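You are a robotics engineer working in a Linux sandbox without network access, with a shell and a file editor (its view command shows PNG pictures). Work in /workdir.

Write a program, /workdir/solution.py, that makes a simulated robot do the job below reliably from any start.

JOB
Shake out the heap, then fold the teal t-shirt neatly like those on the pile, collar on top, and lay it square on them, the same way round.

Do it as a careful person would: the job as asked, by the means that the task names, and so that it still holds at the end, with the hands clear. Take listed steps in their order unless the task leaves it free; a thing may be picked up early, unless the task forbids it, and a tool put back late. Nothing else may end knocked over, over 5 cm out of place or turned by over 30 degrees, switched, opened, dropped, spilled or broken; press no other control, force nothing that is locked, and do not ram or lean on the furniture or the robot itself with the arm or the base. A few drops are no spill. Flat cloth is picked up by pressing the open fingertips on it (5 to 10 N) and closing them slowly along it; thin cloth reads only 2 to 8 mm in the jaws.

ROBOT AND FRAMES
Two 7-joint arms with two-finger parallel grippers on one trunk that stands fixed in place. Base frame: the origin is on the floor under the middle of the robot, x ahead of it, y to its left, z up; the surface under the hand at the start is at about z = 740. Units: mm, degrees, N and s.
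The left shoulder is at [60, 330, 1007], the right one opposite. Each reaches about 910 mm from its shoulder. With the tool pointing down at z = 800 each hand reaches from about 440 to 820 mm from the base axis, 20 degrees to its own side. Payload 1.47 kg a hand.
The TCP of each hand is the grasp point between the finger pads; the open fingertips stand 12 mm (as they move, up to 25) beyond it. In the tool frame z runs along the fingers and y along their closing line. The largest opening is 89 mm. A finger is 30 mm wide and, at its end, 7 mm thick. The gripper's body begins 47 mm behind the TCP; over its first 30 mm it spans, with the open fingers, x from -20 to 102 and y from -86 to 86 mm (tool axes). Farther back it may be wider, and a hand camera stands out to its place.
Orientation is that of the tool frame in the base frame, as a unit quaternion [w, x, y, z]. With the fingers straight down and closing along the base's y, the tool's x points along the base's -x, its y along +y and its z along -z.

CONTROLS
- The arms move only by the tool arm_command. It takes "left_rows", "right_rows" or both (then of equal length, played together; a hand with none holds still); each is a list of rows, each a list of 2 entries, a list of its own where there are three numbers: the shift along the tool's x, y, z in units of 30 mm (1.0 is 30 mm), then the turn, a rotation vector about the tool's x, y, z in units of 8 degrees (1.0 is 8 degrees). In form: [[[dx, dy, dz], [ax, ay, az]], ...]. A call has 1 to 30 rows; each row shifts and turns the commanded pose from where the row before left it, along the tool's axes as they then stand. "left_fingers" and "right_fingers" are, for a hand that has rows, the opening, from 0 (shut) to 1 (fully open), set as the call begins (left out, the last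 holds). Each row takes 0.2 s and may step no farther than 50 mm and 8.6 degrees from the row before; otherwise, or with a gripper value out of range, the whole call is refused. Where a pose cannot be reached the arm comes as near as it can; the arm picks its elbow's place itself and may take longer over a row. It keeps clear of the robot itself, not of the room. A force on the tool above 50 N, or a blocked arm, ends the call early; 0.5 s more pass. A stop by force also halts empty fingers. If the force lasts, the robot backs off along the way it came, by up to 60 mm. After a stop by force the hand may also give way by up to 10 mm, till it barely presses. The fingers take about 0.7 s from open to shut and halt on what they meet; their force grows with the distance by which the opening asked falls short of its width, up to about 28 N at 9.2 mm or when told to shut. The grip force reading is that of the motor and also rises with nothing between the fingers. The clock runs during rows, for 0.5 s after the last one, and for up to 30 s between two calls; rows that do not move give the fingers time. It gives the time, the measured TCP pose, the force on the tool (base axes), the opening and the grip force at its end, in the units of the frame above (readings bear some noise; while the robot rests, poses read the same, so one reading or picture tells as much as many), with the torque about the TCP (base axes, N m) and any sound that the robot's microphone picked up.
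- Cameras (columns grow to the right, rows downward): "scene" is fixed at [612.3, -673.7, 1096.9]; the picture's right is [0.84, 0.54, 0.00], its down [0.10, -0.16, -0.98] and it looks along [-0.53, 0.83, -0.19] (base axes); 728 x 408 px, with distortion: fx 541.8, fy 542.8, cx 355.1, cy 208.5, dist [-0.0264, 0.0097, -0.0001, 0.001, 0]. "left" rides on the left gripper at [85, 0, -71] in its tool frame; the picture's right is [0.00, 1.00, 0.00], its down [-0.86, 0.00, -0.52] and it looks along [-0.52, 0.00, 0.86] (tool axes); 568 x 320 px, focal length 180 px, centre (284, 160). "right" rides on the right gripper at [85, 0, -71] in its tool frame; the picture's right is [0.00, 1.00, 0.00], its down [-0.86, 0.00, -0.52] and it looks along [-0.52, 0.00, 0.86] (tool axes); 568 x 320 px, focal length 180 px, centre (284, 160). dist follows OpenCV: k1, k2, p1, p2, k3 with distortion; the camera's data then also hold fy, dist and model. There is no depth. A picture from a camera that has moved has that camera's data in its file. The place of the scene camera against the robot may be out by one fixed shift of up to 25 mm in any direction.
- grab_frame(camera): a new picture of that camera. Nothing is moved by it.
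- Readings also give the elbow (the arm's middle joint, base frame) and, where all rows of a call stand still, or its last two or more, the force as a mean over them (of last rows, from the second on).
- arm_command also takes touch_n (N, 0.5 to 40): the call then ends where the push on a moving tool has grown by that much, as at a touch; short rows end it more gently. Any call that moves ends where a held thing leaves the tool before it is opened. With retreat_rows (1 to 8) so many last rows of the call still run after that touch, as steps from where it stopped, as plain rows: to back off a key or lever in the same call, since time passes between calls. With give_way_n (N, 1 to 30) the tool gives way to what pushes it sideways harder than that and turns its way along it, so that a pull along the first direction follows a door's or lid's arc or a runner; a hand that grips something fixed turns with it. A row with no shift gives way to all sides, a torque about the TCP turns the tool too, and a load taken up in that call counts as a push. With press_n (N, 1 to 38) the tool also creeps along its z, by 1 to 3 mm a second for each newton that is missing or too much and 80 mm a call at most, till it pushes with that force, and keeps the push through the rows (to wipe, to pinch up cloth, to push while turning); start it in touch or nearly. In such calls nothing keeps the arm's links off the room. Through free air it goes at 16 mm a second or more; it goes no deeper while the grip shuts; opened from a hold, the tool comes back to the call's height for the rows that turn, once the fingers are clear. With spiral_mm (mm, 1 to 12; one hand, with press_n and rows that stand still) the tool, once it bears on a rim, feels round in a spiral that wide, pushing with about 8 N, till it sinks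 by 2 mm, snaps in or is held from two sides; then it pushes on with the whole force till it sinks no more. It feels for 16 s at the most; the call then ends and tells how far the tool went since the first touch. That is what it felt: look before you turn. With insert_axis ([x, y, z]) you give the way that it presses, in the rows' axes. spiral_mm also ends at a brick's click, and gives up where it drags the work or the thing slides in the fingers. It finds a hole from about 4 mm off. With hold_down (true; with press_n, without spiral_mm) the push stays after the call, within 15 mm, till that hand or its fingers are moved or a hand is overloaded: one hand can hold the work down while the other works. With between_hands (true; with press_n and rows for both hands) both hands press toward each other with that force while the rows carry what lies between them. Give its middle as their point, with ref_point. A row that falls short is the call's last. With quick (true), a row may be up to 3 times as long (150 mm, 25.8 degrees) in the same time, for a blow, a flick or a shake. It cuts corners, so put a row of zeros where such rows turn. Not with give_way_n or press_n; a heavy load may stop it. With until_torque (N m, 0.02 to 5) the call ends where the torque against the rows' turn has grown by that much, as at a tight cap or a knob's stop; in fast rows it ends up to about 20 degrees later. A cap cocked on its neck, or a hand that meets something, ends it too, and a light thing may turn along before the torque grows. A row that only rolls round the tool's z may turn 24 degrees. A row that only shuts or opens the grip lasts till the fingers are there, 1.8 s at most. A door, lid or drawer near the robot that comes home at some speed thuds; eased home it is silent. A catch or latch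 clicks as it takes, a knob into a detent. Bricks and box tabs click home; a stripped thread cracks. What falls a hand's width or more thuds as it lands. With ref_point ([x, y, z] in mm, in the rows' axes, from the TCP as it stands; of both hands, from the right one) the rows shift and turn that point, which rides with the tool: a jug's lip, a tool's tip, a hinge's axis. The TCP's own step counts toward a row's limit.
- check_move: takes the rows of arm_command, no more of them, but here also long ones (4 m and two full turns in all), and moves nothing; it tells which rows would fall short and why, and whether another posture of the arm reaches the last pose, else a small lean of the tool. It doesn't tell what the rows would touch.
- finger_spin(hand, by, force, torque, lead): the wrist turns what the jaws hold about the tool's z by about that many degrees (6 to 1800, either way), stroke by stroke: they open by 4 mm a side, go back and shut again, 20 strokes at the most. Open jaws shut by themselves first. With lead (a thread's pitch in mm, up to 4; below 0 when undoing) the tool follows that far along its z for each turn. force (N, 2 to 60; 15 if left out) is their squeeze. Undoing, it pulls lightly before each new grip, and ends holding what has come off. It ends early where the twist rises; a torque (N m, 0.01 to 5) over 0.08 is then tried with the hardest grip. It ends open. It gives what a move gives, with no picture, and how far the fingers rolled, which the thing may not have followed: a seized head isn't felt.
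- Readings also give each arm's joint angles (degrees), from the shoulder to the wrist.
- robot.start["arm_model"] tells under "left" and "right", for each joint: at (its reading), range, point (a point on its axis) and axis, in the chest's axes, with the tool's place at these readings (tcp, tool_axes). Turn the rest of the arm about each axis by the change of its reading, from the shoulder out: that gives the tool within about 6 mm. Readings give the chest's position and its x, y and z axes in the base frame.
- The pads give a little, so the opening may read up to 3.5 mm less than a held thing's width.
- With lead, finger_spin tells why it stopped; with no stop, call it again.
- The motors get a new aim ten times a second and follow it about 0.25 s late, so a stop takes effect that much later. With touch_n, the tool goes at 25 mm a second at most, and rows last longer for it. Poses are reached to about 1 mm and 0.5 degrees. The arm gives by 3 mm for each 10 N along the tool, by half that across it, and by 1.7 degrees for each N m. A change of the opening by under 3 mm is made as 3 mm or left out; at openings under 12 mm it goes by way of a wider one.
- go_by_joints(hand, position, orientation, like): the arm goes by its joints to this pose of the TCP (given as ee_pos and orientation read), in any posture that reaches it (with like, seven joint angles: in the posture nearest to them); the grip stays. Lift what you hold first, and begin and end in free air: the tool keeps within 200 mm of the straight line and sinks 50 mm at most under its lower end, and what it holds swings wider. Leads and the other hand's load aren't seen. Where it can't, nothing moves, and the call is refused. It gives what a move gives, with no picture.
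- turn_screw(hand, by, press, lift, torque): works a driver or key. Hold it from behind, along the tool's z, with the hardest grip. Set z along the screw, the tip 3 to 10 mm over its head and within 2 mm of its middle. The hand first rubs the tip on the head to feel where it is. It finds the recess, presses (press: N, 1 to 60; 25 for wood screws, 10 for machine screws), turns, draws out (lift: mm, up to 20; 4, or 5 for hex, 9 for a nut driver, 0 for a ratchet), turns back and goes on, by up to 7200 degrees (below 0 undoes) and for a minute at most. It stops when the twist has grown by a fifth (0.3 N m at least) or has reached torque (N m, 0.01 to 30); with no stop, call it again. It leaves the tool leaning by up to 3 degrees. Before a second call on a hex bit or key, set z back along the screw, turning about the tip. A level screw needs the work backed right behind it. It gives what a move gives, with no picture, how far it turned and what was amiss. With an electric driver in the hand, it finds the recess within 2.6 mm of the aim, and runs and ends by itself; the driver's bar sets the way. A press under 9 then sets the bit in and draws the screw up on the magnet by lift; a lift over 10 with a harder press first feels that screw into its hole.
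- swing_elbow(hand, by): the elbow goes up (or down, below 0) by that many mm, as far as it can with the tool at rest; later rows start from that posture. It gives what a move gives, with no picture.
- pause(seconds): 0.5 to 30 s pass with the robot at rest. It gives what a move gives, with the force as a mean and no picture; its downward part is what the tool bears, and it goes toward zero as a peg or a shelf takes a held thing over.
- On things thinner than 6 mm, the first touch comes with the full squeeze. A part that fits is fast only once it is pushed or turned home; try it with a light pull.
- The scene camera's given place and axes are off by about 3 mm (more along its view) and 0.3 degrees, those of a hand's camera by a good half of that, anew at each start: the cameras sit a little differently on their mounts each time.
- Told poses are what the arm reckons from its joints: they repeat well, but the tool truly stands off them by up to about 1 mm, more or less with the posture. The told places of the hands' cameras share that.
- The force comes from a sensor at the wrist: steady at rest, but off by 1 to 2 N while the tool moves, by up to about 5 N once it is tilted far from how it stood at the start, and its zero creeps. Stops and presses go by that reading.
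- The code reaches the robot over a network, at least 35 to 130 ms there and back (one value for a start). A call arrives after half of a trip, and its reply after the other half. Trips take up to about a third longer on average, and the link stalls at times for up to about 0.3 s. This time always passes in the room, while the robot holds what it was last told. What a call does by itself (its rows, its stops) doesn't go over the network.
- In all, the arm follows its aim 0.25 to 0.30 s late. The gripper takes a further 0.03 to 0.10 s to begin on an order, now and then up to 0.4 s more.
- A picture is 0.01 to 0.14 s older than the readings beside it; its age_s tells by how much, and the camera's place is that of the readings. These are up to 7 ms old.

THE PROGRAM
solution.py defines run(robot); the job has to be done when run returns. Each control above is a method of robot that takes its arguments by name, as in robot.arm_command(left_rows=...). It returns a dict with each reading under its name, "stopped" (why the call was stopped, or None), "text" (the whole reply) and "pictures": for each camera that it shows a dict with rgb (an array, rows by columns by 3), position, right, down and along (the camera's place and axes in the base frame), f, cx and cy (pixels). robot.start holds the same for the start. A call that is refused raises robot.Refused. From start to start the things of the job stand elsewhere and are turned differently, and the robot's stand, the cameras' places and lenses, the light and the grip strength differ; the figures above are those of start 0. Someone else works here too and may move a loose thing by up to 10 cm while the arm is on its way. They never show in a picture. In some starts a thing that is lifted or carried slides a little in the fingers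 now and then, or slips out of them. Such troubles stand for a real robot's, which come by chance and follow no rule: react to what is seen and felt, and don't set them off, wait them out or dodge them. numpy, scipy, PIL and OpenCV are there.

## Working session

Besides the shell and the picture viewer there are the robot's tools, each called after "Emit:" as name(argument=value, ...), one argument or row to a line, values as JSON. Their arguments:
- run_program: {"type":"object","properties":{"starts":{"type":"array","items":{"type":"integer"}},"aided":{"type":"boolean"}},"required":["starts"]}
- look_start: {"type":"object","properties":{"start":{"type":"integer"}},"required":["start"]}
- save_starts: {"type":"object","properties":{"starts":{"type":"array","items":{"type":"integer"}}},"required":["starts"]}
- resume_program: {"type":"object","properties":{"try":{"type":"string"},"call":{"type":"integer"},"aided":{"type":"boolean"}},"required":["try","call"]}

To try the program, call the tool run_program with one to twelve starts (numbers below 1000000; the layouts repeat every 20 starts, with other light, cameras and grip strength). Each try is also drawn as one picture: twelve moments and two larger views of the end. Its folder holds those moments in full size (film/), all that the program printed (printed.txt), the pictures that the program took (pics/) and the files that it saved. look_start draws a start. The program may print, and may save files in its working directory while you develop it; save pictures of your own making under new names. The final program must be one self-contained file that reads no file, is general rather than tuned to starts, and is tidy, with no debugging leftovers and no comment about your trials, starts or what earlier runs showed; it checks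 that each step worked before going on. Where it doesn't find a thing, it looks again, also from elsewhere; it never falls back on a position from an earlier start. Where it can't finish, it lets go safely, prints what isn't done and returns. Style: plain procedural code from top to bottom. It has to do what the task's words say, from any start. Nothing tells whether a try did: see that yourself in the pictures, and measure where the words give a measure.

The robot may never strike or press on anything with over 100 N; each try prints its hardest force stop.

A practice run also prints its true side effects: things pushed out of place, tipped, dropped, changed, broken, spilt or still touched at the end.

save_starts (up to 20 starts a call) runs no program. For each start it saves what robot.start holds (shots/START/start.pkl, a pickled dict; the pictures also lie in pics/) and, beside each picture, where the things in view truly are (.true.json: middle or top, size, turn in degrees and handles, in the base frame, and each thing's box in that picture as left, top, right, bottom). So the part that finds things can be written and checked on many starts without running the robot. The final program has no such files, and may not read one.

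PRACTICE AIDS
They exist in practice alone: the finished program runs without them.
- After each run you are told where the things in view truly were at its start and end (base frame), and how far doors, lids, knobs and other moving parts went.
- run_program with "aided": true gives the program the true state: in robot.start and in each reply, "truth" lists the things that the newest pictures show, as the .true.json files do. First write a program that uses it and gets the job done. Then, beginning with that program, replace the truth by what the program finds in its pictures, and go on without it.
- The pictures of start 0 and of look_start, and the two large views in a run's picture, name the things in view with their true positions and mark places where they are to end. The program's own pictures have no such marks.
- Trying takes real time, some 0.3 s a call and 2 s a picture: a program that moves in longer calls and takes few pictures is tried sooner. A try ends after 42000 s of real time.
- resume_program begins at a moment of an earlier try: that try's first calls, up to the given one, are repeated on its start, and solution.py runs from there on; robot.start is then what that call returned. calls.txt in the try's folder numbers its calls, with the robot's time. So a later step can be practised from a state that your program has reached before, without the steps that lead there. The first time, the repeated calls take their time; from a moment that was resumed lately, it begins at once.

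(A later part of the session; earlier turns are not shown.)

View /workdir/v/starts0.png

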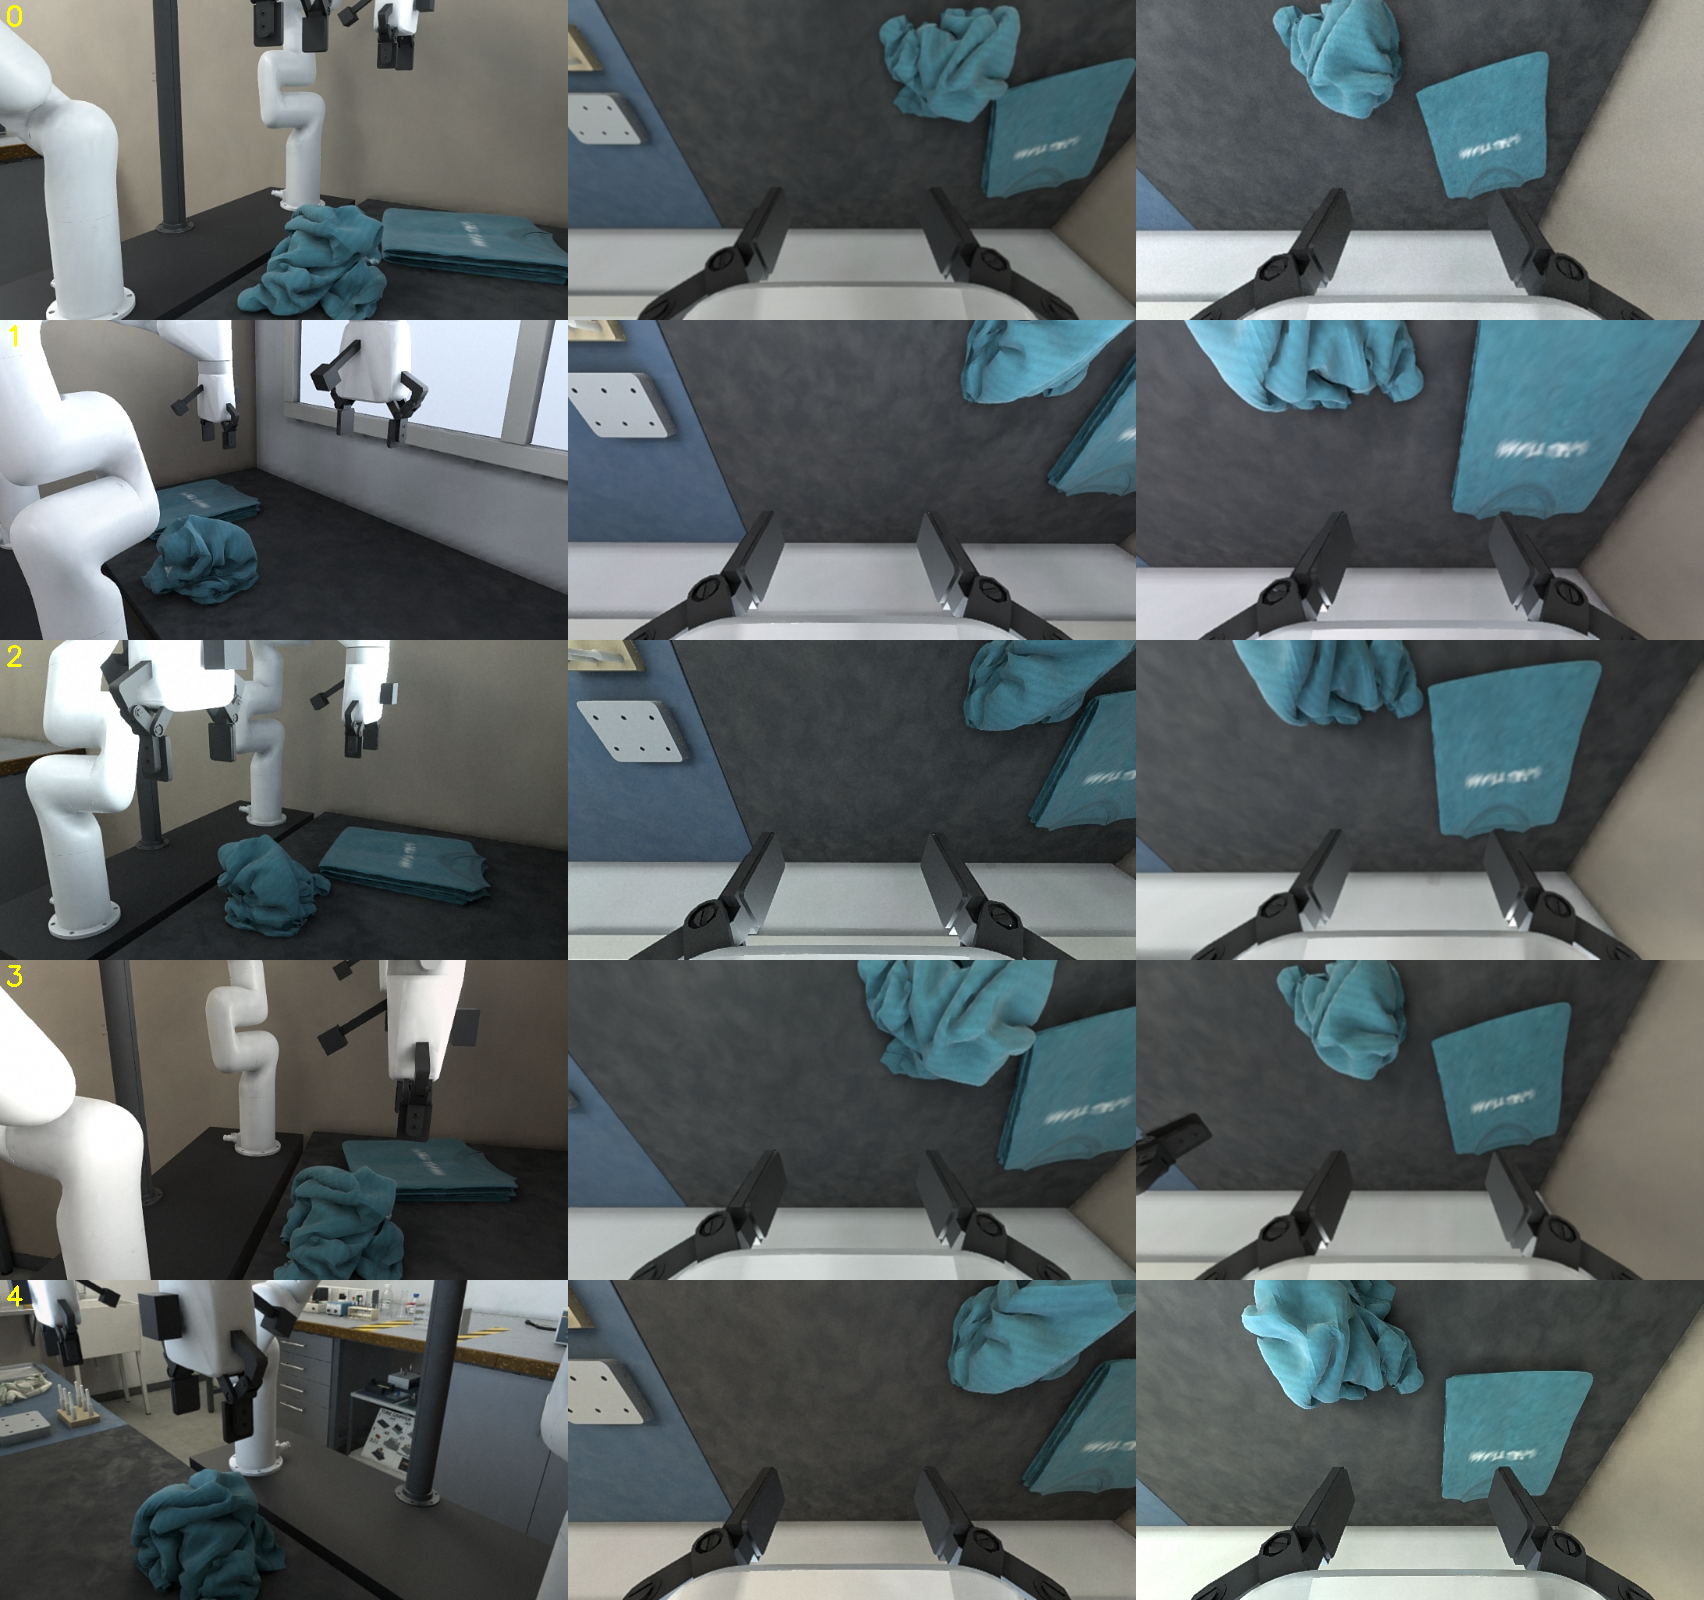

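View /workdir/v/starts1.png

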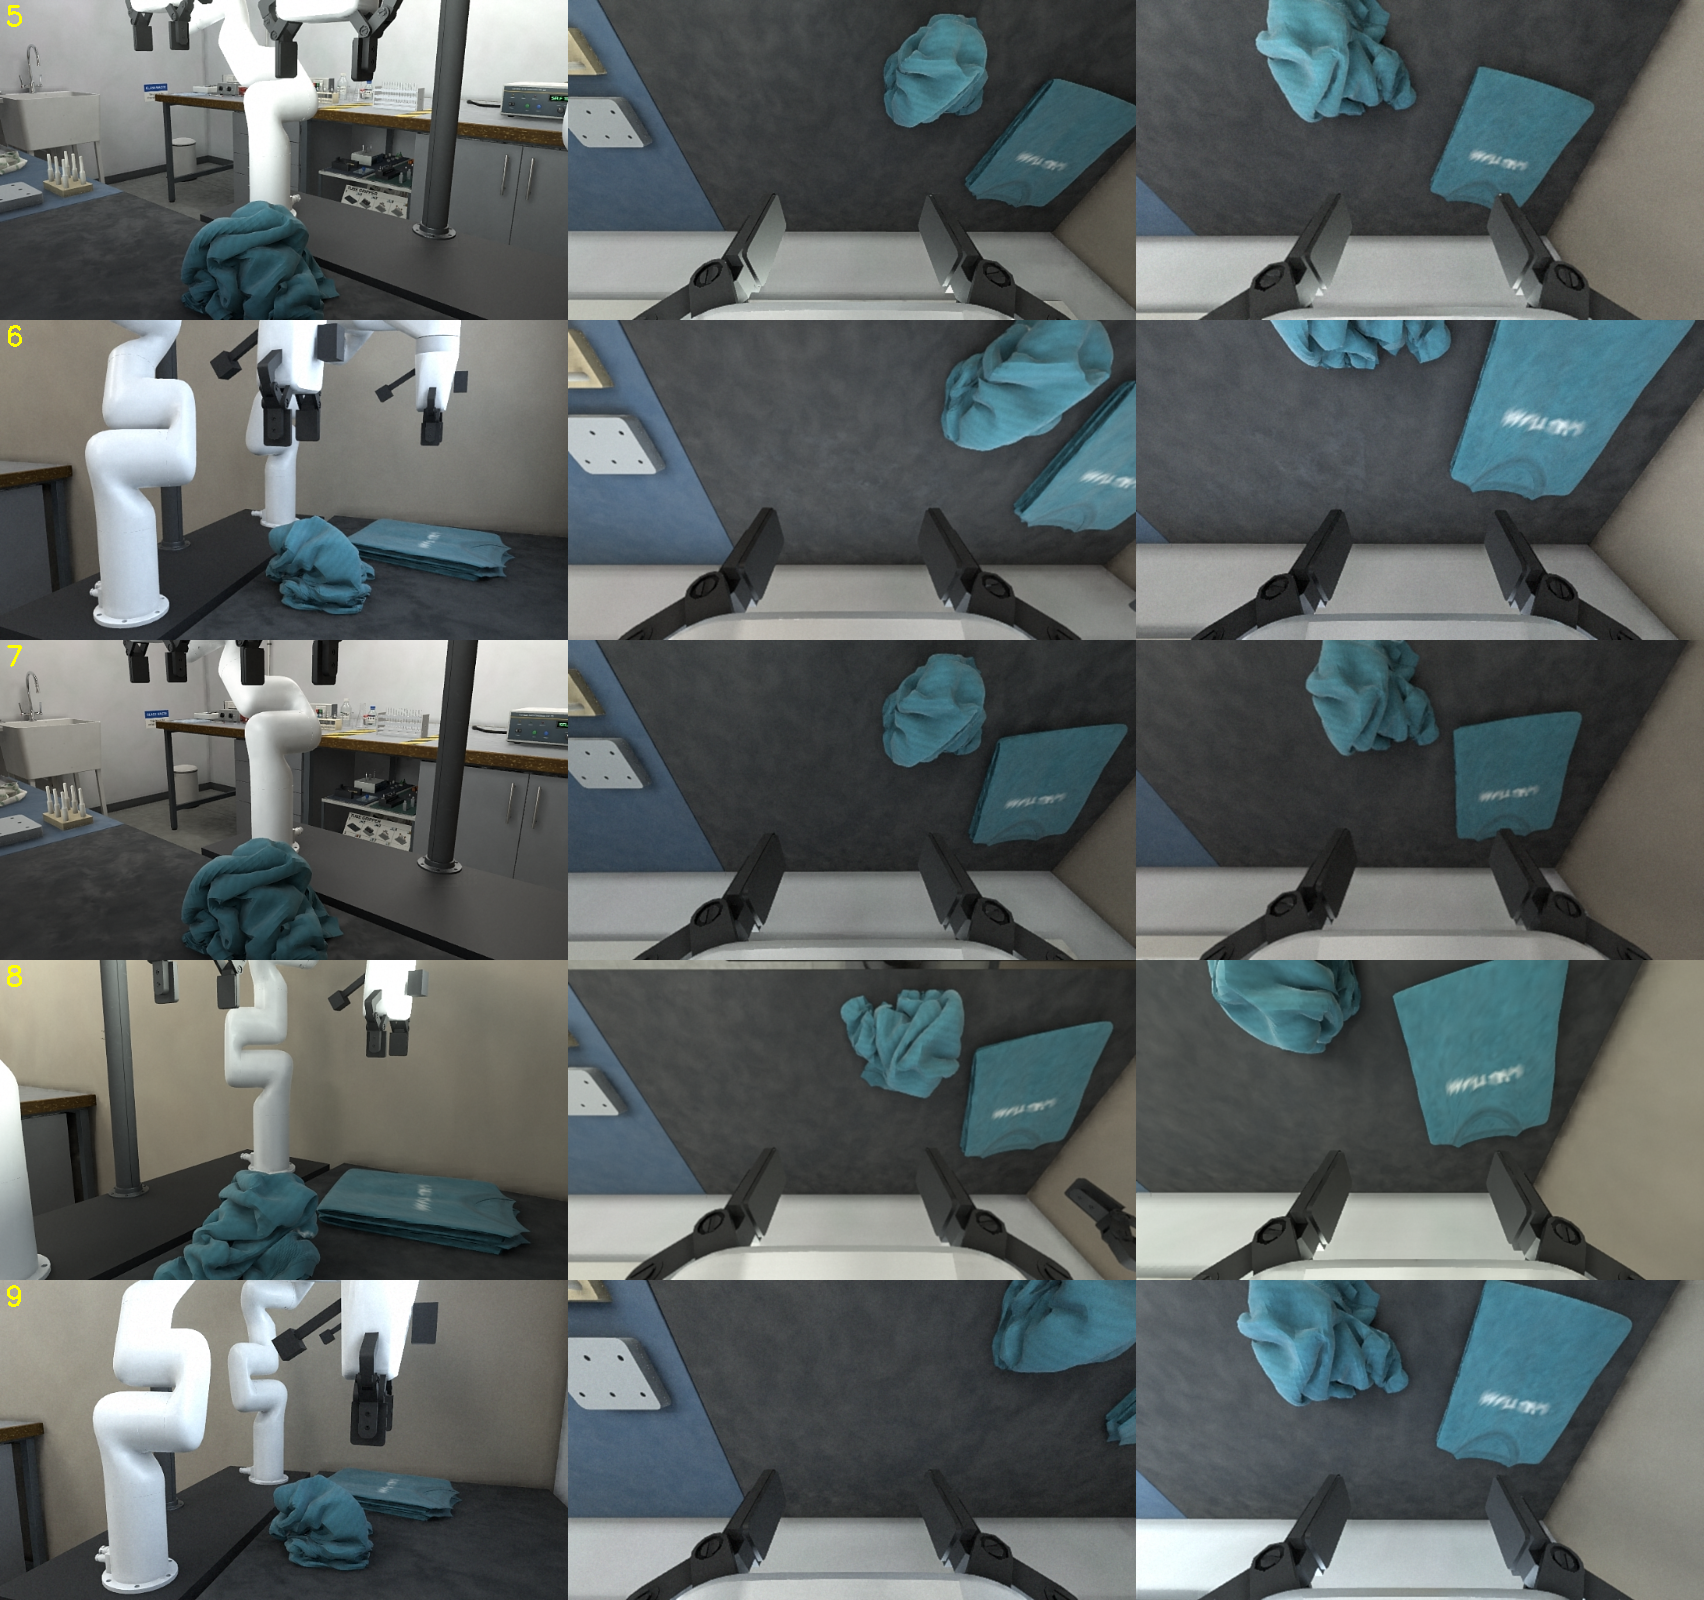

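```bash
cd /workdir; cat > dev/geo.py <<'E'
import pickle,numpy as np,cv2,json
def project(p,P):
    d=np.asarray(P,float)-np.asarray(p['position'])
    x=d@np.asarray(p['right']);y=d@np.asarray(p['down']);z=d@np.asarray(p['along'])
    zz=np.where(z>1,z,1)
    x=x/zz;y=y/zz
    if 'dist' in p:
        k1,k2,p1,p2,k3=p['dist'];r2=x*x+y*y
        g=1+k1*r2+k2*r2*r2+k3*r2**3
        x,y=x*g+2*p1*x*y+p2*(r2+2*x*x),y*g+p1*(r2+2*y*y)+2*p2*x*y
    u=p['cx']+p['f']*x;v=p['cy']+p.get('fy',p['f'])*y
    return np.where(z>1,u,-1e4),np.where(z>1,v,-1e4)
def ortho(p,z=740,x0=0,x1=1000,y0=-1000,y1=700,s=2.0):
    xs=np.arange(x1,x0,-s);ys=np.arange(y1,y0,-s)
    X,Y=np.meshgrid(xs,ys,indexing='ij')
    u,v=project(p,np.stack([X,Y,np.full_like(X,z)],-1))
    return cv2.remap(np.ascontiguousarray(p['rgb']),u.astype(np.float32),v.astype(np.float32),cv2.INTER_LINEAR)
def grid(im,x1=1000,y1=700,s=2.0,step=100):
    im=im.copy();h,w=im.shape[:2];ov=im.copy()
    for x in range(int(x1//step*step),int(x1-h*s),-step):
        r=int((x1-x)/s);cv2.line(ov,(0,r),(w,r),(255,255,0),1)
    for y in range(int(y1//step*step),int(y1-w*s),-step):
        c=int((y1-y)/s);cv2.line(ov,(c,0),(c,h),(255,255,0),1)
    im=cv2.addWeighted(im,.8,ov,.2,0)
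    for x in range(int(x1//step*step),int(x1-h*s),-step):
        r=int((x1-x)/s);cv2.putText(im,str(x),(2,r-2),0,.35,(255,255,0),1)
    for y in range(int(y1//step*step),int(y1-w*s),-step):
        c=int((y1-y)/s);cv2.putText(im,str(y),(c+2,h-4),0,.35,(255,255,0),1)
    return im
def loadpic(f):
    p=json.load(open(f[:-4]+'.json'));p['rgb']=cv2.imread(f)[:,:,::-1].copy();return p
E
python3 -c "
import sys;sys.path.insert(0,'dev')
from geo import *
o=[]
for s,c in [(8,'right'),(0,'left'),(5,'right'),(9,'right')]:
    d=pickle.load(open(f'shots/{s}/start.pkl','rb'))
    o.append(grid(ortho(d['pictures'][c])))
cv2.imwrite('v/a.png',np.vstack([np.hstack(o[:2]),np.hstack(o[2:])])[:,:,::-1])
for s in range(20):
    d=pickle.load(open(f'shots/{s}/start.pkl','rb'))
    print(s,d['left_ee_pos'],d['right_ee_pos'],d['left_joint angles'],d['right_joint angles'],d['pictures']['scene']['position'],d['pictures']['left']['f'],d['chest position'], 'dist' in d['pictures']['left'])
"

```

```text
0 [385.6, 68.7, 1113.1] [377.2, -268.4, 1125.3] [33.2, -11.2, 4.8, 104.8, 0.9, 86.3, -142.0] [73.9, -42.6, -38.3, 116.1, -25.2, 98.8, -140.4] [ 612.3 -673.7 1096.9] 180.2 [-0.0, 0.1, 1006.9] False
1 [461.7, 29.6, 995.1] [461.2, -421.4, 1090.2] [38.7, 5.1, -2.0, 106.2, 0.2, 68.7, -143.3] [-65.3, -19.1, 43.6, 110.0, 13.0, 84.1, 155.3] [ -11.1 -822.8 1235.7] 180.2 [0.1, -0.0, 1006.9] False
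2 [461.9, 25.7, 1048.3] [444.1, -436.2, 1104.6] [25.2, 4.9, 12.6, 97.8, -1.1, 77.4, -142.0] [-68.8, -22.1, 42.5, 109.5, 14.8, 87.2, 150.7] [ 723.8 -750.3 1201.7] 180.2 [-0.0, 0.1, 1007.1] False
3 [387.2, 58.9, 1108.7] [405.2, -223.1, 1029.6] [34.4, -10.0, 4.7, 104.4, 0.8, 85.5, -141.0] [78.0, -37.0, -46.8, 127.5, -26.4, 80.9, -137.8] [ 369.7 -706.6 1187.4] 180.2 [-0.0, 0.1, 1006.9] False
4 [390.8, 27.7, 1045.6] [417.7, -390.1, 1042.7] [37.5, -6.1, 4.7, 110.7, 0.5, 75.4, -138.0] [-63.1, -32.7, 41.7, 125.8, 21.4, 80.5, 150.2] [ 600.4  377.  1210.2] 180.2 [0.2, -0.1, 1007.1] False
5 [389.2, 41.8, 1090.5] [367.7, -281.1, 1124.7] [33.3, -7.9, 7.3, 105.2, 1.0, 82.6, -139.6] [75.8, -47.0, -38.4, 117.4, -27.6, 101.3, -138.4] [ 761.2  303.1 1115.7] 180.2 [-0.0, -0.0, 1006.9] False
6 [518.2, -15.6, 1036.6] [385.2, -388.8, 1056.6] [19.8, 20.6, 22.1, 80.4, -7.7, 80.4, -138.2] [-58.0, -37.6, 34.7, 128.5, 20.7, 84.3, 148.9] [ 569.2 -861.9 1096.6] 180.2 [0.1, -0.2, 1007.0] False
7 [392.0, -7.7, 1121.3] [368.6, -280.1, 1125.2] [41.3, 0.1, 4.2, 91.5, 0.0, 88.4, -134.3] [75.9, -46.8, -38.5, 117.1, -27.5, 101.3, -138.4] [ 744.2  287.6 1129.3] 180.2 [-0.1, 0.0, 1007.0] False
8 [442.7, 135.0, 1061.1] [341.9, -190.9, 1125.0] [53.4, -10.6, -23.9, 111.8, -4.4, 78.0, -149.2] [66.7, -35.5, -26.4, 118.4, -15.1, 94.1, -136.4] [ 702.4 -543.1 1082.9] 180.2 [0.1, 0.0, 1006.9] False
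9 [387.4, 58.1, 1076.4] [453.6, -452.4, 1035.0] [34.4, -10.4, 4.8, 110.1, 0.8, 80.3, -141.0] [-79.7, -23.4, 52.7, 118.6, 19.0, 76.8, 146.2] [ 496.1 -893.5 1109.8] 180.2 [0.1, -0.0, 1006.9] False
10 [460.7, 43.1, 995.2] [424.3, -405.6, 1096.3] [27.4, 3.5, 8.5, 108.2, -0.6, 68.4, -144.0] [-62.2, -27.8, 38.4, 115.3, 16.6, 87.3, 151.9] [ 347.  -866.1 1190.1] 180.2 [-0.1, -0.1, 1006.9] False
11 [462.1, 21.5, 1081.3] [358.6, -292.4, 1085.2] [25.4, 5.9, 13.0, 91.2, -1.4, 83.0, -141.5] [71.9, -51.4, -38.6, 126.1, -29.4, 97.2, -138.6] [ 168.1 -778.5 1200.8] 180.2 [0.0, 0.0, 1006.9] False
12 [388.0, 51.0, 1091.2] [352.3, -300.0, 1110.8] [33.9, -9.2, 5.9, 106.5, 1.0, 82.7, -140.4] [74.4, -53.0, -37.4, 122.0, -29.7, 102.5, -137.5] [ 245.8 -805.  1065.5] 180.2 [0.2, 0.0, 1007.0] False
13 [447.9, 116.9, 1017.5] [370.0, -277.3, 1122.4] [32.9, -6.8, -3.9, 116.0, -0.5, 70.7, -150.8] [75.9, -46.4, -38.6, 117.5, -27.4, 100.5, -138.4] [ 643.1 -657.3 1082.3] 180.2 [-0.0, 0.1, 1007.0] False
14 [389.5, 40.3, 1089.9] [398.6, -342.4, 1086.5] [33.2, -7.7, 7.5, 105.2, 1.0, 82.5, -139.5] [-56.7, -37.5, 38.0, 121.8, 22.0, 89.5, 154.8] [-375.  -438.8 1106.8] 180.2 [0.0, -0.0, 1007.1] False
15 [379.8, 95.8, 1102.6] [398.5, -235.6, 1046.3] [49.9, -15.9, -11.5, 110.7, -3.2, 84.9, -140.8] [76.0, -39.2, -44.5, 126.5, -26.6, 84.4, -138.4] [ 603.2 -602.6 1189.7] 180.2 [0.1, 0.0, 1006.8] False
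16 [463.1, -4.9, 1093.2] [451.9, -454.5, 1044.8] [31.7, 9.7, 9.1, 84.6, -1.5, 85.8, -139.3] [-81.6, -24.7, 53.2, 117.3, 19.9, 78.8, 144.8] [  21.5 -878.2 1221.2] 180.2 [-0.1, 0.2, 1006.9] False
17 [462.9, -3.6, 1078.2] [346.1, -307.2, 1104.3] [25.3, 9.4, 16.1, 87.7, -2.6, 83.3, -138.4] [66.3, -50.8, -34.8, 124.4, -26.7, 99.8, -142.4] [  98.9 -801.1 1128.7] 180.2 [0.0, -0.2, 1006.8] False
18 [458.6, 64.7, 995.2] [380.7, -374.4, 1057.6] [29.7, 0.8, 4.0, 111.3, 0.0, 68.0, -146.2] [-56.5, -39.4, 34.7, 129.1, 21.3, 85.3, 149.8] [  677.6 -1123.6  1130.5] 180.2 [-0.1, -0.1, 1007.0] False
19 [386.7, 57.7, 1055.8] [469.6, -460.9, 1019.7] [34.4, -10.4, 4.8, 113.4, 1.1, 77.1, -141.1] [-63.6, -12.7, 41.9, 118.1, 8.9, 71.7, 154.9] [ 749.6 -712.3 1250.7] 180.2 [-0.0, -0.1, 1007.0] False
```

View /workdir/v/a.png

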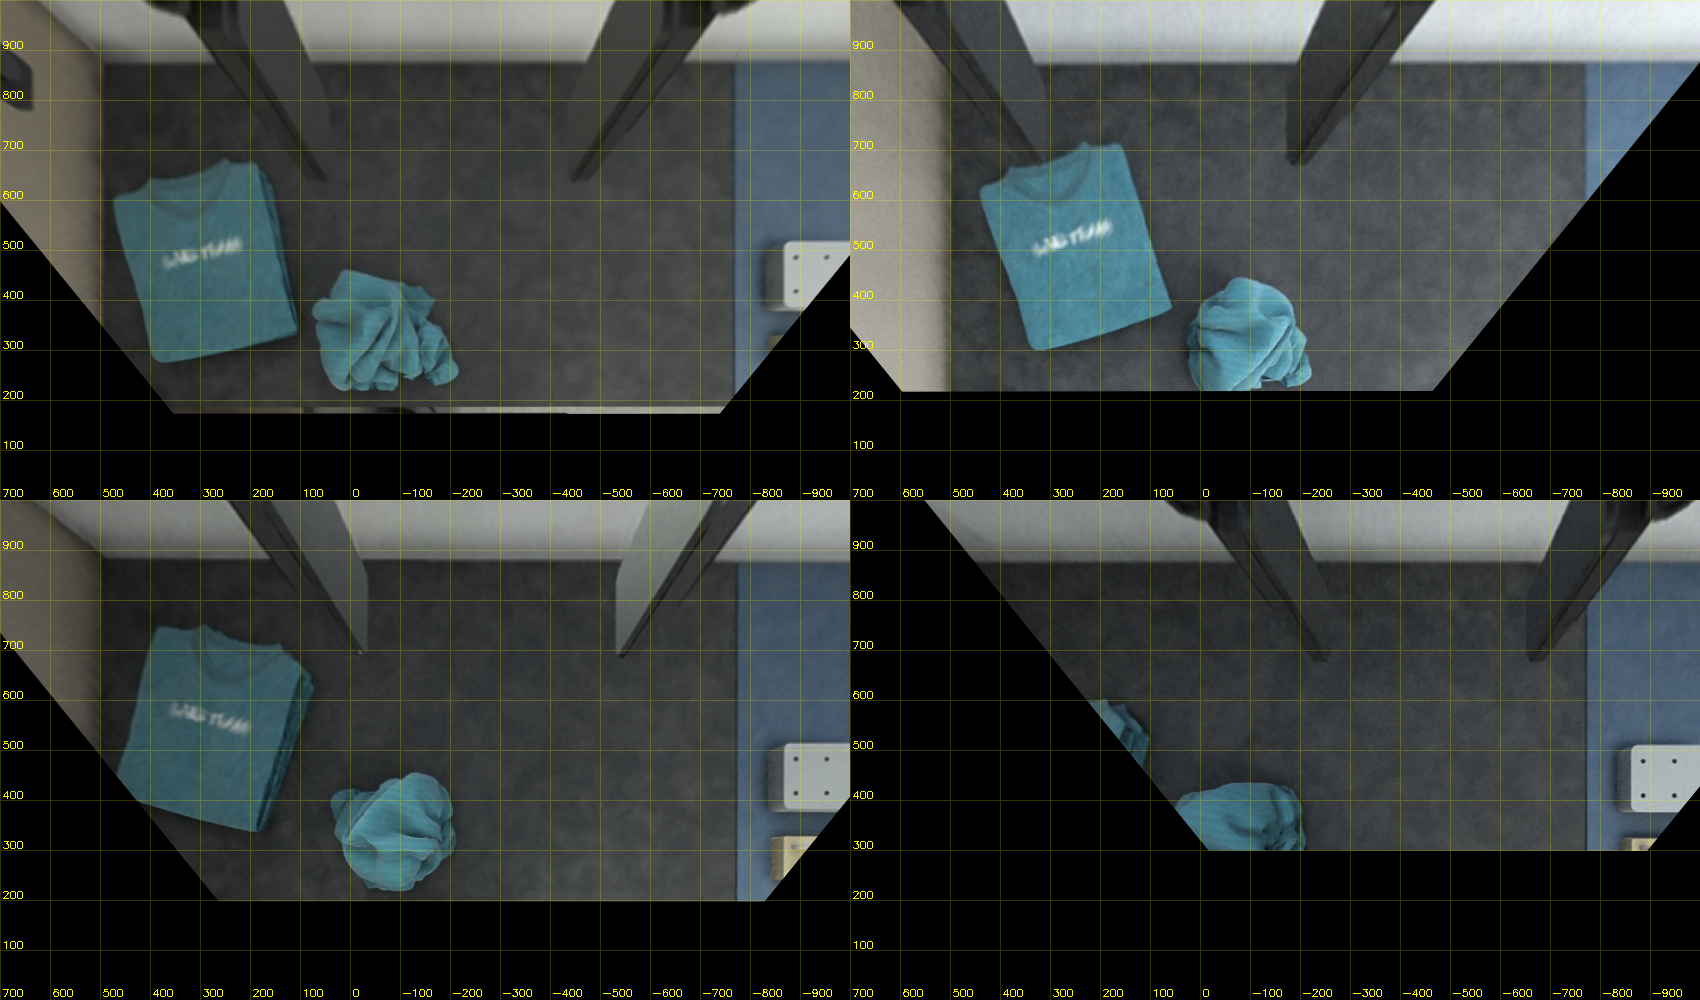

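```bash
cd /workdir; cat > dev/lib0.py <<'E'
import numpy as np, cv2, time, pickle
from scipy.spatial.transform import Rotation as Rot
S={}
HANDS=('left','right')
def pose(h):
    r=S['r'];q=r[h+'_orientation']
    return np.array(r[h+'_ee_pos'],float),Rot.from_quat([q[1],q[2],q[3],q[0]]).as_matrix()
def frame(z,x):
    z=np.array(z,float);z/=np.linalg.norm(z);x=np.array(x,float);x=x-z*(x@z);x/=np.linalg.norm(x)
    return np.stack([x,np.cross(z,x),z],1)
def Rz(a): return Rot.from_euler('z',a,degrees=True).as_matrix()
def down(yaw=0,tilt=0):
    return Rz(yaw)@Rot.from_euler('y',-tilt,degrees=True).as_matrix()@np.diag([-1.,1,-1])
def log(tag):
    r=S['r']
    print(f"[{tag}] t={r['t']} wall={time.time()-S['t0']:.0f} stop={r['stopped']} pics={list(r.get('pictures',{}))}")
    for h in HANDS: print('    ',h,r[h+'_ee_pos'],'F',r[h+'_contact_force'],'op',r[h+'_opening'],r[h+'_finger_force'],'J',r[h+'_joint angles'])
def rows_of(p,R,poses):
    out=[]
    for q,Q in poses:
        out.append([list(map(float,R.T@(q-p)/30)),list(map(float,np.degrees(Rot.from_matrix(R.T@Q).as_rotvec())/8))])
        p,R=q,Q
    return out
def play(paths,fingers={},**kw):
    n=len(next(iter(paths.values())))
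    for i in range(0,n,30):
        a=dict(kw)
        for h,ps in paths.items():
            p,R=pose(h) if i==0 else ps[i-1]
            a[h+'_rows']=rows_of(p,R,ps[i:i+30])
            if h in fingers: a[h+'_fingers']=fingers[h]
        S['r']=S['robot'].arm_command(**a)
        if S['r']['stopped']: break
    return S['r']
def move(step=45,turn=8,fingers={},hold=0,**kw):
    tg={h:kw.pop(h) for h in HANDS if h in kw}
    n=1;st={}
    for h,(q,Q) in tg.items():
        p,R=pose(h);q=p if q is None else np.array(q,float);Q=R if Q is None else Q
        rv=Rot.from_matrix(R.T@Q).as_rotvec();st[h]=(p,R,q,rv)
        n=max(n,int(np.ceil(np.linalg.norm(q-p)/step)),int(np.ceil(np.degrees(np.linalg.norm(rv))/turn)))
    ts=[(i+1)/n for i in range(n)]+[1]*hold
    return play({h:[(p+(q-p)*t,R@Rot.from_rotvec(rv*t).as_matrix()) for t in ts] for h,(p,R,q,rv) in st.items()},fingers,**kw)
def grip(n=4,kw={},**f):
    a=dict(kw)
    for h,v in f.items():
        a[h+'_rows']=[[[0,0,0],[0,0,0]]]*n;a[h+'_fingers']=v
    S['r']=S['robot'].arm_command(**a);return S['r']
def snap(c):
    r=S['robot'].grab_frame(camera=c)
    if 'truth' in r: S['truth']=r['truth']
    return r['pictures'][c]
def init(robot):
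    S['robot']=robot;S['r']=robot.start;S['t0']=time.time()
E
cat dev/lib0.py > solution.py; cat >> solution.py <<'E'
def run(robot):
    init(robot)
    c=[t for t in robot.start['truth'] if 'lab' in t['name']][0]
    print(c)
    x,y,_=c['centre']
    move(left=((420,300,1150),down()),right=((x,y,960),down()));log('above');print(S['r']['text'])
    move(right=((x,y,800),down()),step=25);log('down')
    grip(right=0);log('shut')
    move(right=((400,-250,1200),down()));log('up')
    r=robot.grab_frame(camera='scene');print(r['text'],list(r));log('pic')
    move(right=((430,-250,1550),down(0,80)),left=((420,250,1150),down(-90,70)));log('up2')
    snap('left');snap('scene');log('pic');print(S.get('truth'))
    S['r']=robot.pause(seconds=2);log('pause')
    snap('left');print(S.get('truth'))
E
```

```text
(no output)
```

Emit:
run_program(
  starts=[1],
  aided=true,
)

```text
start 1: the program ran to its end; ended at 16 s after 10 calls; force stops 0; side effects: lab tee is still touched; picture: runs/003_start1/film.png
truly, at the start (base frame, mm): teal lab t-shirt middle [334.0, -112.0, 784.0], its own corners (two of the hem, then the upper outer ends) [[427.0, -104.0, 744.0], [323.0, -131.0, 742.0], [414.0, 13.0, 752.0], [402.0, -172.0, 741.0]], the middle of its top edge [224.0, -81.0, 745.0], 12% lying open; folded teal t-shirt middle [486.0, 238.0, 769.0], turned -90.0 degrees; folded teal t-shirt middle [503.0, 241.0, 749.0], turned -93.0 degrees
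truly, at the end (base frame, mm): teal lab t-shirt middle [415.0, -263.0, 1087.0], its own corners (two of the hem, then the upper outer ends) [[527.0, -213.0, 1044.0], [437.0, -242.0, 1101.0], [405.0, -198.0, 954.0], [490.0, -312.0, 864.0]], the middle of its top edge [389.0, -303.0, 885.0], 10% lying open; folded teal t-shirt middle [486.0, 238.0, 769.0], turned -90.0 degrees; folded teal t-shirt middle [503.0, 241.0, 749.0], turned -93.0 degrees
.0]
     right [398.1, -249.3, 1199.1] F [0.2, -0.1, -1.5] op 13.9 26.8 J [-65.5, -38.2, 44.9, 95.9, 27.9, 110.6, 162.9]
[up2] t=12.8 wall=351 stop=stopped in row 3 (left hand): the arm was blocked (forearm on something outside); the commanded pose is now the measured one pics=[]
     left [420.4, 291.5, 1149.5] F [-0.2, -0.4, -0.1] op 88.8 0.1 J [32.0, -26.7, -20.8, 111.9, -5.5, 87.8, -174.8]
     right [401.4, -250.1, 1234.4] F [-0.4, 0.2, -0.6] op 13.9 26.6 J [-63.6, -40.4, 39.8, 94.3, 30.3, 108.1, 162.3]
[pic] t=12.8 wall=360 stop=stopped in row 3 (left hand): the arm was blocked (forearm on something outside); the commanded pose is now the measured one pics=[]
     left [420.4, 291.5, 1149.5] F [-0.2, -0.4, -0.1] op 88.8 0.1 J [32.0, -26.7, -20.8, 111.9, -5.5, 87.8, -174.8]
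     right [401.4, -250.1, 1234.4] F [-0.4, 0.2, -0.6] op 13.9 26.6 J [-63.6, -40.4, 39.8, 94.3, 30.3, 108.1, 162.3]
[{'name': 'teal lab t-shirt', 'centre': [412.0, -262.0, 1089.0], 'corners': [[326.0, -298.0, 1211.0], [528.0, -298.0, 991.0], [544.0, -210.0, 1070.0], [311.0, -165.0, 979.0]], 'top_z': 1262.0, 'own_corners': [[532.0, -208.0, 1047.0], [435.0, -240.0, 1102.0], [344.0, -169.0, 965.0], [478.0, -318.0, 864.0]], 'lies_open': 0.1, 'neck': [386.0, -318.0, 889.0]}, {'name': 'folded teal t-shirt', 'centre': [486.0, 238.0, 769.0], 'size': [286.0, 372.0, 20.0], 'yaw': -90.0, 'tilt': 0, 'foot_top_z': [760.0, 779.0]}, {'name': 'folded teal t-shirt', 'centre': [503.0, 241.0, 749.0], 'size': [286.0, 372.0, 20.0], 'yaw': -93.0, 'tilt': 0, 'foot_top_z': [736.0, 762.0]}]
[pause] t=15.6 wall=463 stop=None pics=[]
     left [420.6, 291.4, 1148.8] F [0.2, 0.1, 0.1] op 88.8 0.0 J [32.0, -26.7, -20.7, 112.0, -5.6, 87.7, -174.6]
     right [401.8, -249.6, 1233.5] F [0.1, -0.1, -1.3] op 13.9 26.2 J [-63.6, -40.3, 39.9, 94.4, 30.3, 108.1, 162.3]
[{'name': 'teal lab t-shirt', 'centre': [414.0, -263.0, 1087.0], 'corners': [[348.0, -343.0, 892.0], [534.0, -297.0, 992.0], [539.0, -213.0, 1067.0], [355.0, -184.0, 959.0]], 'top_z': 1261.0, 'own_corners': [[527.0, -213.0, 1044.0], [437.0, -242.0, 1101.0], [405.0, -198.0, 954.0], [490.0, -312.0, 864.0]], 'lies_open': 0.1, 'neck': [388.0, -303.0, 885.0]}, {'name': 'folded teal t-shirt', 'centre': [486.0, 238.0, 769.0], 'size': [286.0, 372.0, 20.0], 'yaw': -90.0, 'tilt': 0, 'foot_top_z': [760.0, 779.0]}, {'name': 'folded teal t-shirt', 'centre': [503.0, 241.0, 749.0], 'size': [286.0, 372.0, 20.0], 'yaw': -93.0, 'tilt': 0, 'foot_top_z': [736.0, 762.0]}]
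```

```bash
cd /workdir; ls -R runs/003_start1 | head -40; cut -c1-260 runs/003_start1/printed.txt | head -60; cat runs/003_start1/calls.txt | cut -c1-200
```

```text
runs/003_start1:
calls.txt
film
film.png
pics
printed.txt
solution.py

runs/003_start1/film:
00_0s.png
01_0s.png
02_8s.png
03_8s.png
04_8s.png
05_12s.png
06_12s.png
07_13s.png
08_13s.png
09_13s.png
10_16s.png
11_16s.png

runs/003_start1/pics:
000_left.json
000_left.png
000_right.json
000_right.png
000_scene.json
000_scene.png
006_scene.json
006_scene.png
008_left.json
008_left.png
009_scene.json
009_scene.png
011_left.json
011_left.png
{'name': 'teal lab t-shirt', 'centre': [334.0, -112.0, 784.0], 'corners': [[224.0, -41.0, 750.0], [270.0, -188.0, 802.0], [424.0, -183.0, 743.0], [399.0, 33.0, 747.0]], 'top_z': 884.0, 'own_corners': [[427.0, -104.0, 744.0], [323.0, -131.0, 742.0], [414.0, 13.
[above] t=3.0 wall=7 stop=None pics=[]
     left [420.2, 298.7, 1150.2] F [0.0, -0.2, 0.1] op 88.8 0.0 J [26.7, -21.3, -16.3, 106.8, -5.9, 93.7, -169.0]
     right [334.0, -112.6, 960.3] F [0.1, -0.1, 0.1] op 88.8 0.1 J [-44.1, -63.9, 60.1, 135.8, 51.1, 89.7, 173.1]
t: 3.0
left_ee_pos: [420.2, 298.7, 1150.2]
left_orientation: [0.0, 0.0, 1.0, 0.0]
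left_contact_force: [0.0, -0.2, 0.1]
left_wrist_torque: [0.04, 0.01, 0.0]
left_opening: 88.8
left_finger_force: 0.0
left_joint angles: [26.7, -21.3, -16.3, 106.8, -5.9, 93.7, -169.0]
left_elbow: [14.0, 370.2, 1298.1]
right_ee_pos: [334.0, -112.6, 960.3]
right_orientation: [0.001, -0.001, 1.0, -0.001]
right_contact_force: [0.1, -0.1, 0.1]
right_wrist_torque: [0.02, 0.02, 0.01]
right_opening: 88.8
right_finger_force: 0.1
right_joint angles: [-44.1, -63.9, 60.1, 135.8, 51.1, 89.7, 173.1]
right_elbow: [-89.0, -121.9, 1159.8]
left joints allow a turn about the tool's z of: [10.0, -360.0]
right joints allow a turn about the tool's z of: [0.0, -360.0]
chest position: [0.1, -0.0, 1006.9]
chest axes: [[1.0, 0.0, 0.0], [0.0, 1.0, 0.0], [0.0, 0.0, 1.0]]
[down] t=5.0 wall=39 stop=None pics=[]
     left [420.7, 298.3, 1150.2] F [0.0, -0.2, 0.0] op 88.8 0.0 J [26.7, -21.2, -16.3, 106.8, -5.8, 93.6, -169.0]
     right [334.1, -112.7, 800.3] F [-0.2, -0.1, 2.0] op 88.8 0.1 J [-47.4, -65.2, 86.0, 146.5, 72.5, 71.7, 168.0]
[shut] t=8.2 wall=178 stop=None pics=[]
     left [420.9, 298.4, 1150.0] F [-0.1, -0.3, 0.1] op 88.8 0.1 J [26.7, -21.2, -16.3, 106.8, -5.8, 93.6, -169.0]
     right [334.0, -112.3, 800.6] F [-0.2, -0.1, 2.3] op 14.5 27.7 J [-47.7, -65.0, 86.0, 146.3, 72.3, 71.8, 168.2]
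[up] t=11.6 wall=305 stop=None pics=[]
     left [420.9, 298.3, 1149.9] F [-0.1, -0.1, -0.1] op 88.8 0.0 J [26.7, -21.2, -16.3, 106.8, -5.8, 93.6, -169.0]
     right [398.1, -249.3, 1199.1] F [0.2, -0.1, -1.5] op 13.9 26.8 J [-65.5, -38.2, 44.9, 95.9, 27.9, 110.6, 162.9]
taken ['stopped', 'text', 'taken', 'truth', 'pictures']
[pic] t=11.6 wall=309 stop=None pics=[]
     left [420.9, 298.3, 1149.9] F [-0.1, -0.1, -0.1] op 88.8 0.0 J [26.7, -21.2, -16.3, 106.8, -5.8, 93.6, -169.0]
     right [398.1, -249.3, 1199.1] F [0.2, -0.1, -1.5] op 13.9 26.8 J [-65.5, -38.2, 44.9, 95.9, 27.9, 110.6, 162.9]
[up2] t=12.8 wall=351 stop=stopped in row 3 (left hand): the arm was blocked (forearm on something outside); the commanded pose is now the measured one pics=[]
     left [420.4, 291.5, 1149.5] F [-0.2, -0.4, -0.1] op 88.8 0.1 J [32.0, -26.7, -20.8, 111.9, -5.5, 87.8, -174.8]
     right [401.4, -250.1, 1234.4] F [-0.4, 0.2, -0.6] op 13.9 26.6 J [-63.6, -40.4, 39.8, 94.3, 30.3, 108.1, 162.3]
[pic] t=12.8 wall=360 stop=stopped in row 3 (left hand): the arm was blocked (forearm on something outside); the commanded pose is now the measured one pics=[]
     left [420.4, 291.5, 1149.5] F [-0.2, -0.4, -0.1] op 88.8 0.1 J [32.0, -26.7, -20.8, 111.9, -5.5, 87.8, -174.8]
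     right [401.4, -250.1, 1234.4] F [-0.4, 0.2, -0.6] op 13.9 26.6 J [-63.6, -40.4, 39.8, 94.3, 30.3, 108.1, 162.3]
[{'name': 'teal lab t-shirt', 'centre': [412.0, -262.0, 1089.0], 'corners': [[326.0, -298.0, 1211.0], [528.0, -298.0, 991.0], [544.0, -210.0, 1070.0], [311.0, -165.0, 979.0]], 'top_z': 1262.0, 'own_corners': [[532.0, -208.0, 1047.0], [435.0, -240.0, 1102.0], [
[pause] t=15.6 wall=463 stop=None pics=[]
     left [420.6, 291.4, 1148.8] F [0.2, 0.1, 0.1] op 88.8 0.0 J [32.0, -26.7, -20.7, 112.0, -5.6, 87.7, -174.6]
     right [401.8, -249.6, 1233.5] F [0.1, -0.1, -1.3] op 13.9 26.2 J [-63.6, -40.3, 39.9, 94.4, 30.3, 108.1, 162.3]
[{'name': 'teal lab t-shirt', 'centre': [414.0, -263.0, 1087.0], 'corners': [[348.0, -343.0, 892.0], [534.0, -297.0, 992.0], [539.0, -213.0, 1067.0], [355.0, -184.0, 959.0]], 'top_z': 1261.0, 'own_corners': [[527.0, -213.0, 1044.0], [437.0, -242.0, 1101.0], [4
1 3.0 s arm_command
2 5.0 s arm_command
3 8.2 s arm_command
4 11.6 s arm_command
5 11.7 s grab_frame
6 12.8 s arm_command
7 12.9 s grab_frame
8 13.0 s grab_frame
9 15.6 s pause
10 15.7 s grab_frame
```

View /workdir/runs/003_start1/film.png

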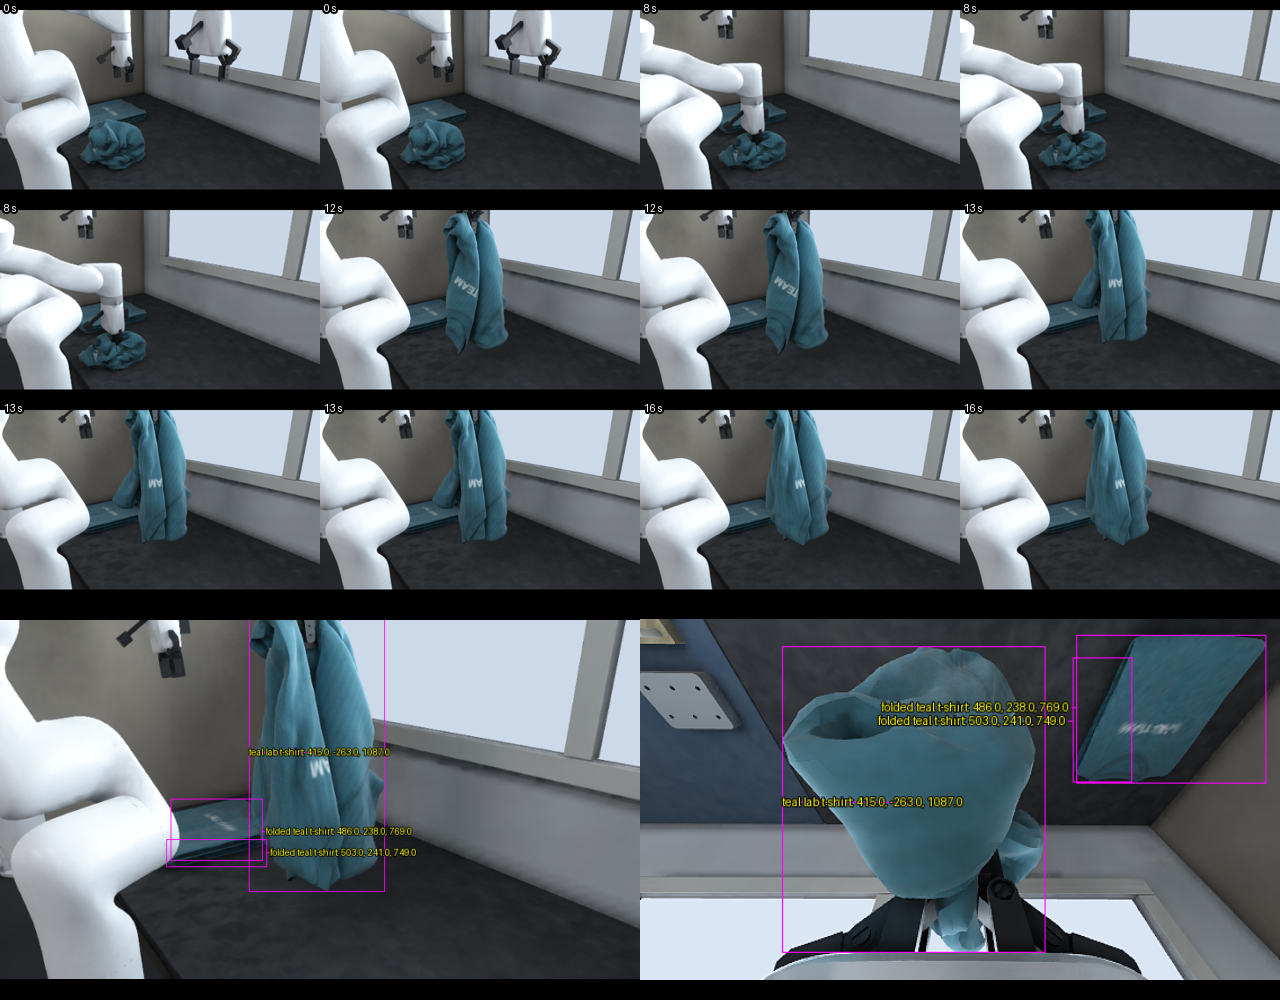

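```bash
cd /workdir; python3 -c "
import mujoco;print(mujoco.__version__)
import importlib.metadata as m
print(sorted((d.metadata['Name'],d.version) for d in m.distributions()))"; lscpu | egrep 'Model name|Flags|MHz' | cut -c1-900
cat > dev/kin.py <<'E'
import numpy as np,pickle
from scipy.spatial.transform import Rotation as Rot
M=pickle.load(open('/workdir/shots/0/start.pkl','rb'))['arm_model']
CH=np.array([0,0,1007.])
def rotm(a,t):
    K=np.array([[0,-a[2],a[1]],[a[2],0,-a[0]],[-a[1],a[0],0]])
    return np.eye(3)+np.sin(t)*K+(1-np.cos(t))*K@K
def fk(h,q):
    m=M[h];R=np.eye(3);t=np.zeros(3);P=[];A=[]
    for i in range(7):
        a=np.array(m['axis'][i]);a/=np.linalg.norm(a);p=np.array(m['point'][i])
        P.append(R@p+t+CH);A.append(R@a)
        Q=rotm(a,np.radians(q[i]-m['at'][i]))
        t=R@(p-Q@p)+t;R=R@Q
    return R@np.array(m['tcp'])+t+CH,R@np.array(m['tool_axes']).T,np.array(P),np.array(A)
if __name__=='__main__':
    np.set_printoptions(precision=2,suppress=True)
    for h in M:
        print(h,*fk(h,np.zeros(7)),sep='\n')
    print(fk('right',[-47.4, -65.2, 86.0, 146.5, 72.5, 71.7, 168.0])[:2])
    print(fk('left',[32.0, -26.7, -20.8, 111.9, -5.5, 87.8, -174.8])[2])
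E
python3 dev/kin.py
```

```text
3.10.0
[('PyOpenGL', '3.1.10'), ('absl-py', '2.2.2'), ('etils', '1.12.0'), ('fsspec', '2024.12.0'), ('glfw', '2.10.0'), ('importlib_resources', '6.4.4'), ('mujoco', '3.10.0'), ('numpy', '2.3.5'), ('opencv-python-headless', '4.12.0.88'), ('pillow', '12.3.0'), ('scipy', '1.16.1'), ('typing_extensions', '4.15.0'), ('zipp', '3.21.0')]
left
[ -41.09  329.96 1889.33]
[[-1.  0.  0.]
 [-0. -1.  0.]
 [ 0.  0.  1.]]
[[  60.    330.   1007.  ]
 [  60.    330.   1007.  ]
 [  59.94  330.   1299.98]
 [ 112.5   329.95 1300.02]
 [  35.05  329.98 1642.54]
 [  35.05  329.98 1642.54]
 [ -40.99  330.   1739.53]]
[[ 0.  0. -1.]
 [ 0.  1.  0.]
 [ 0. -0. -1.]
 [ 0.  1. -0.]
 [-0. -0. -1.]
 [-0.  1. -0.]
 [-0. -0. -1.]]
right
[ -41.13 -329.95 1889.3 ]
[[-1. -0. -0.]
 [ 0. -1. -0.]
 [-0. -0.  1.]]
[[  60.   -330.   1007.  ]
 [  60.   -330.   1007.  ]
 [  60.   -329.98 1300.03]
 [ 112.47 -330.05 1299.99]
 [  34.93 -330.01 1642.54]
 [  34.93 -330.01 1642.54]
 [ -41.07 -329.99 1739.5 ]]
[[ 0.  0.  1.]
 [ 0.  1.  0.]
 [-0.  0.  1.]
 [ 0.  1.  0.]
 [-0. -0.  1.]
 [ 0.  1.  0.]
 [-0. -0.  1.]]
(array([ 334.2 , -112.35,  800.63]), array([[-1., -0., -0.],
       [-0.,  1., -0.],
       [ 0., -0., -1.]]))
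[[  60.    330.   1007.  ]
 [  60.    330.   1007.  ]
 [ -51.68  399.79 1268.71]
 [  -4.6   392.32 1290.83]
 [ 327.49  329.99 1386.51]
 [ 327.49  329.99 1386.51]
 [ 408.95  305.39 1297.36]]bash: lscpu: command not found
```

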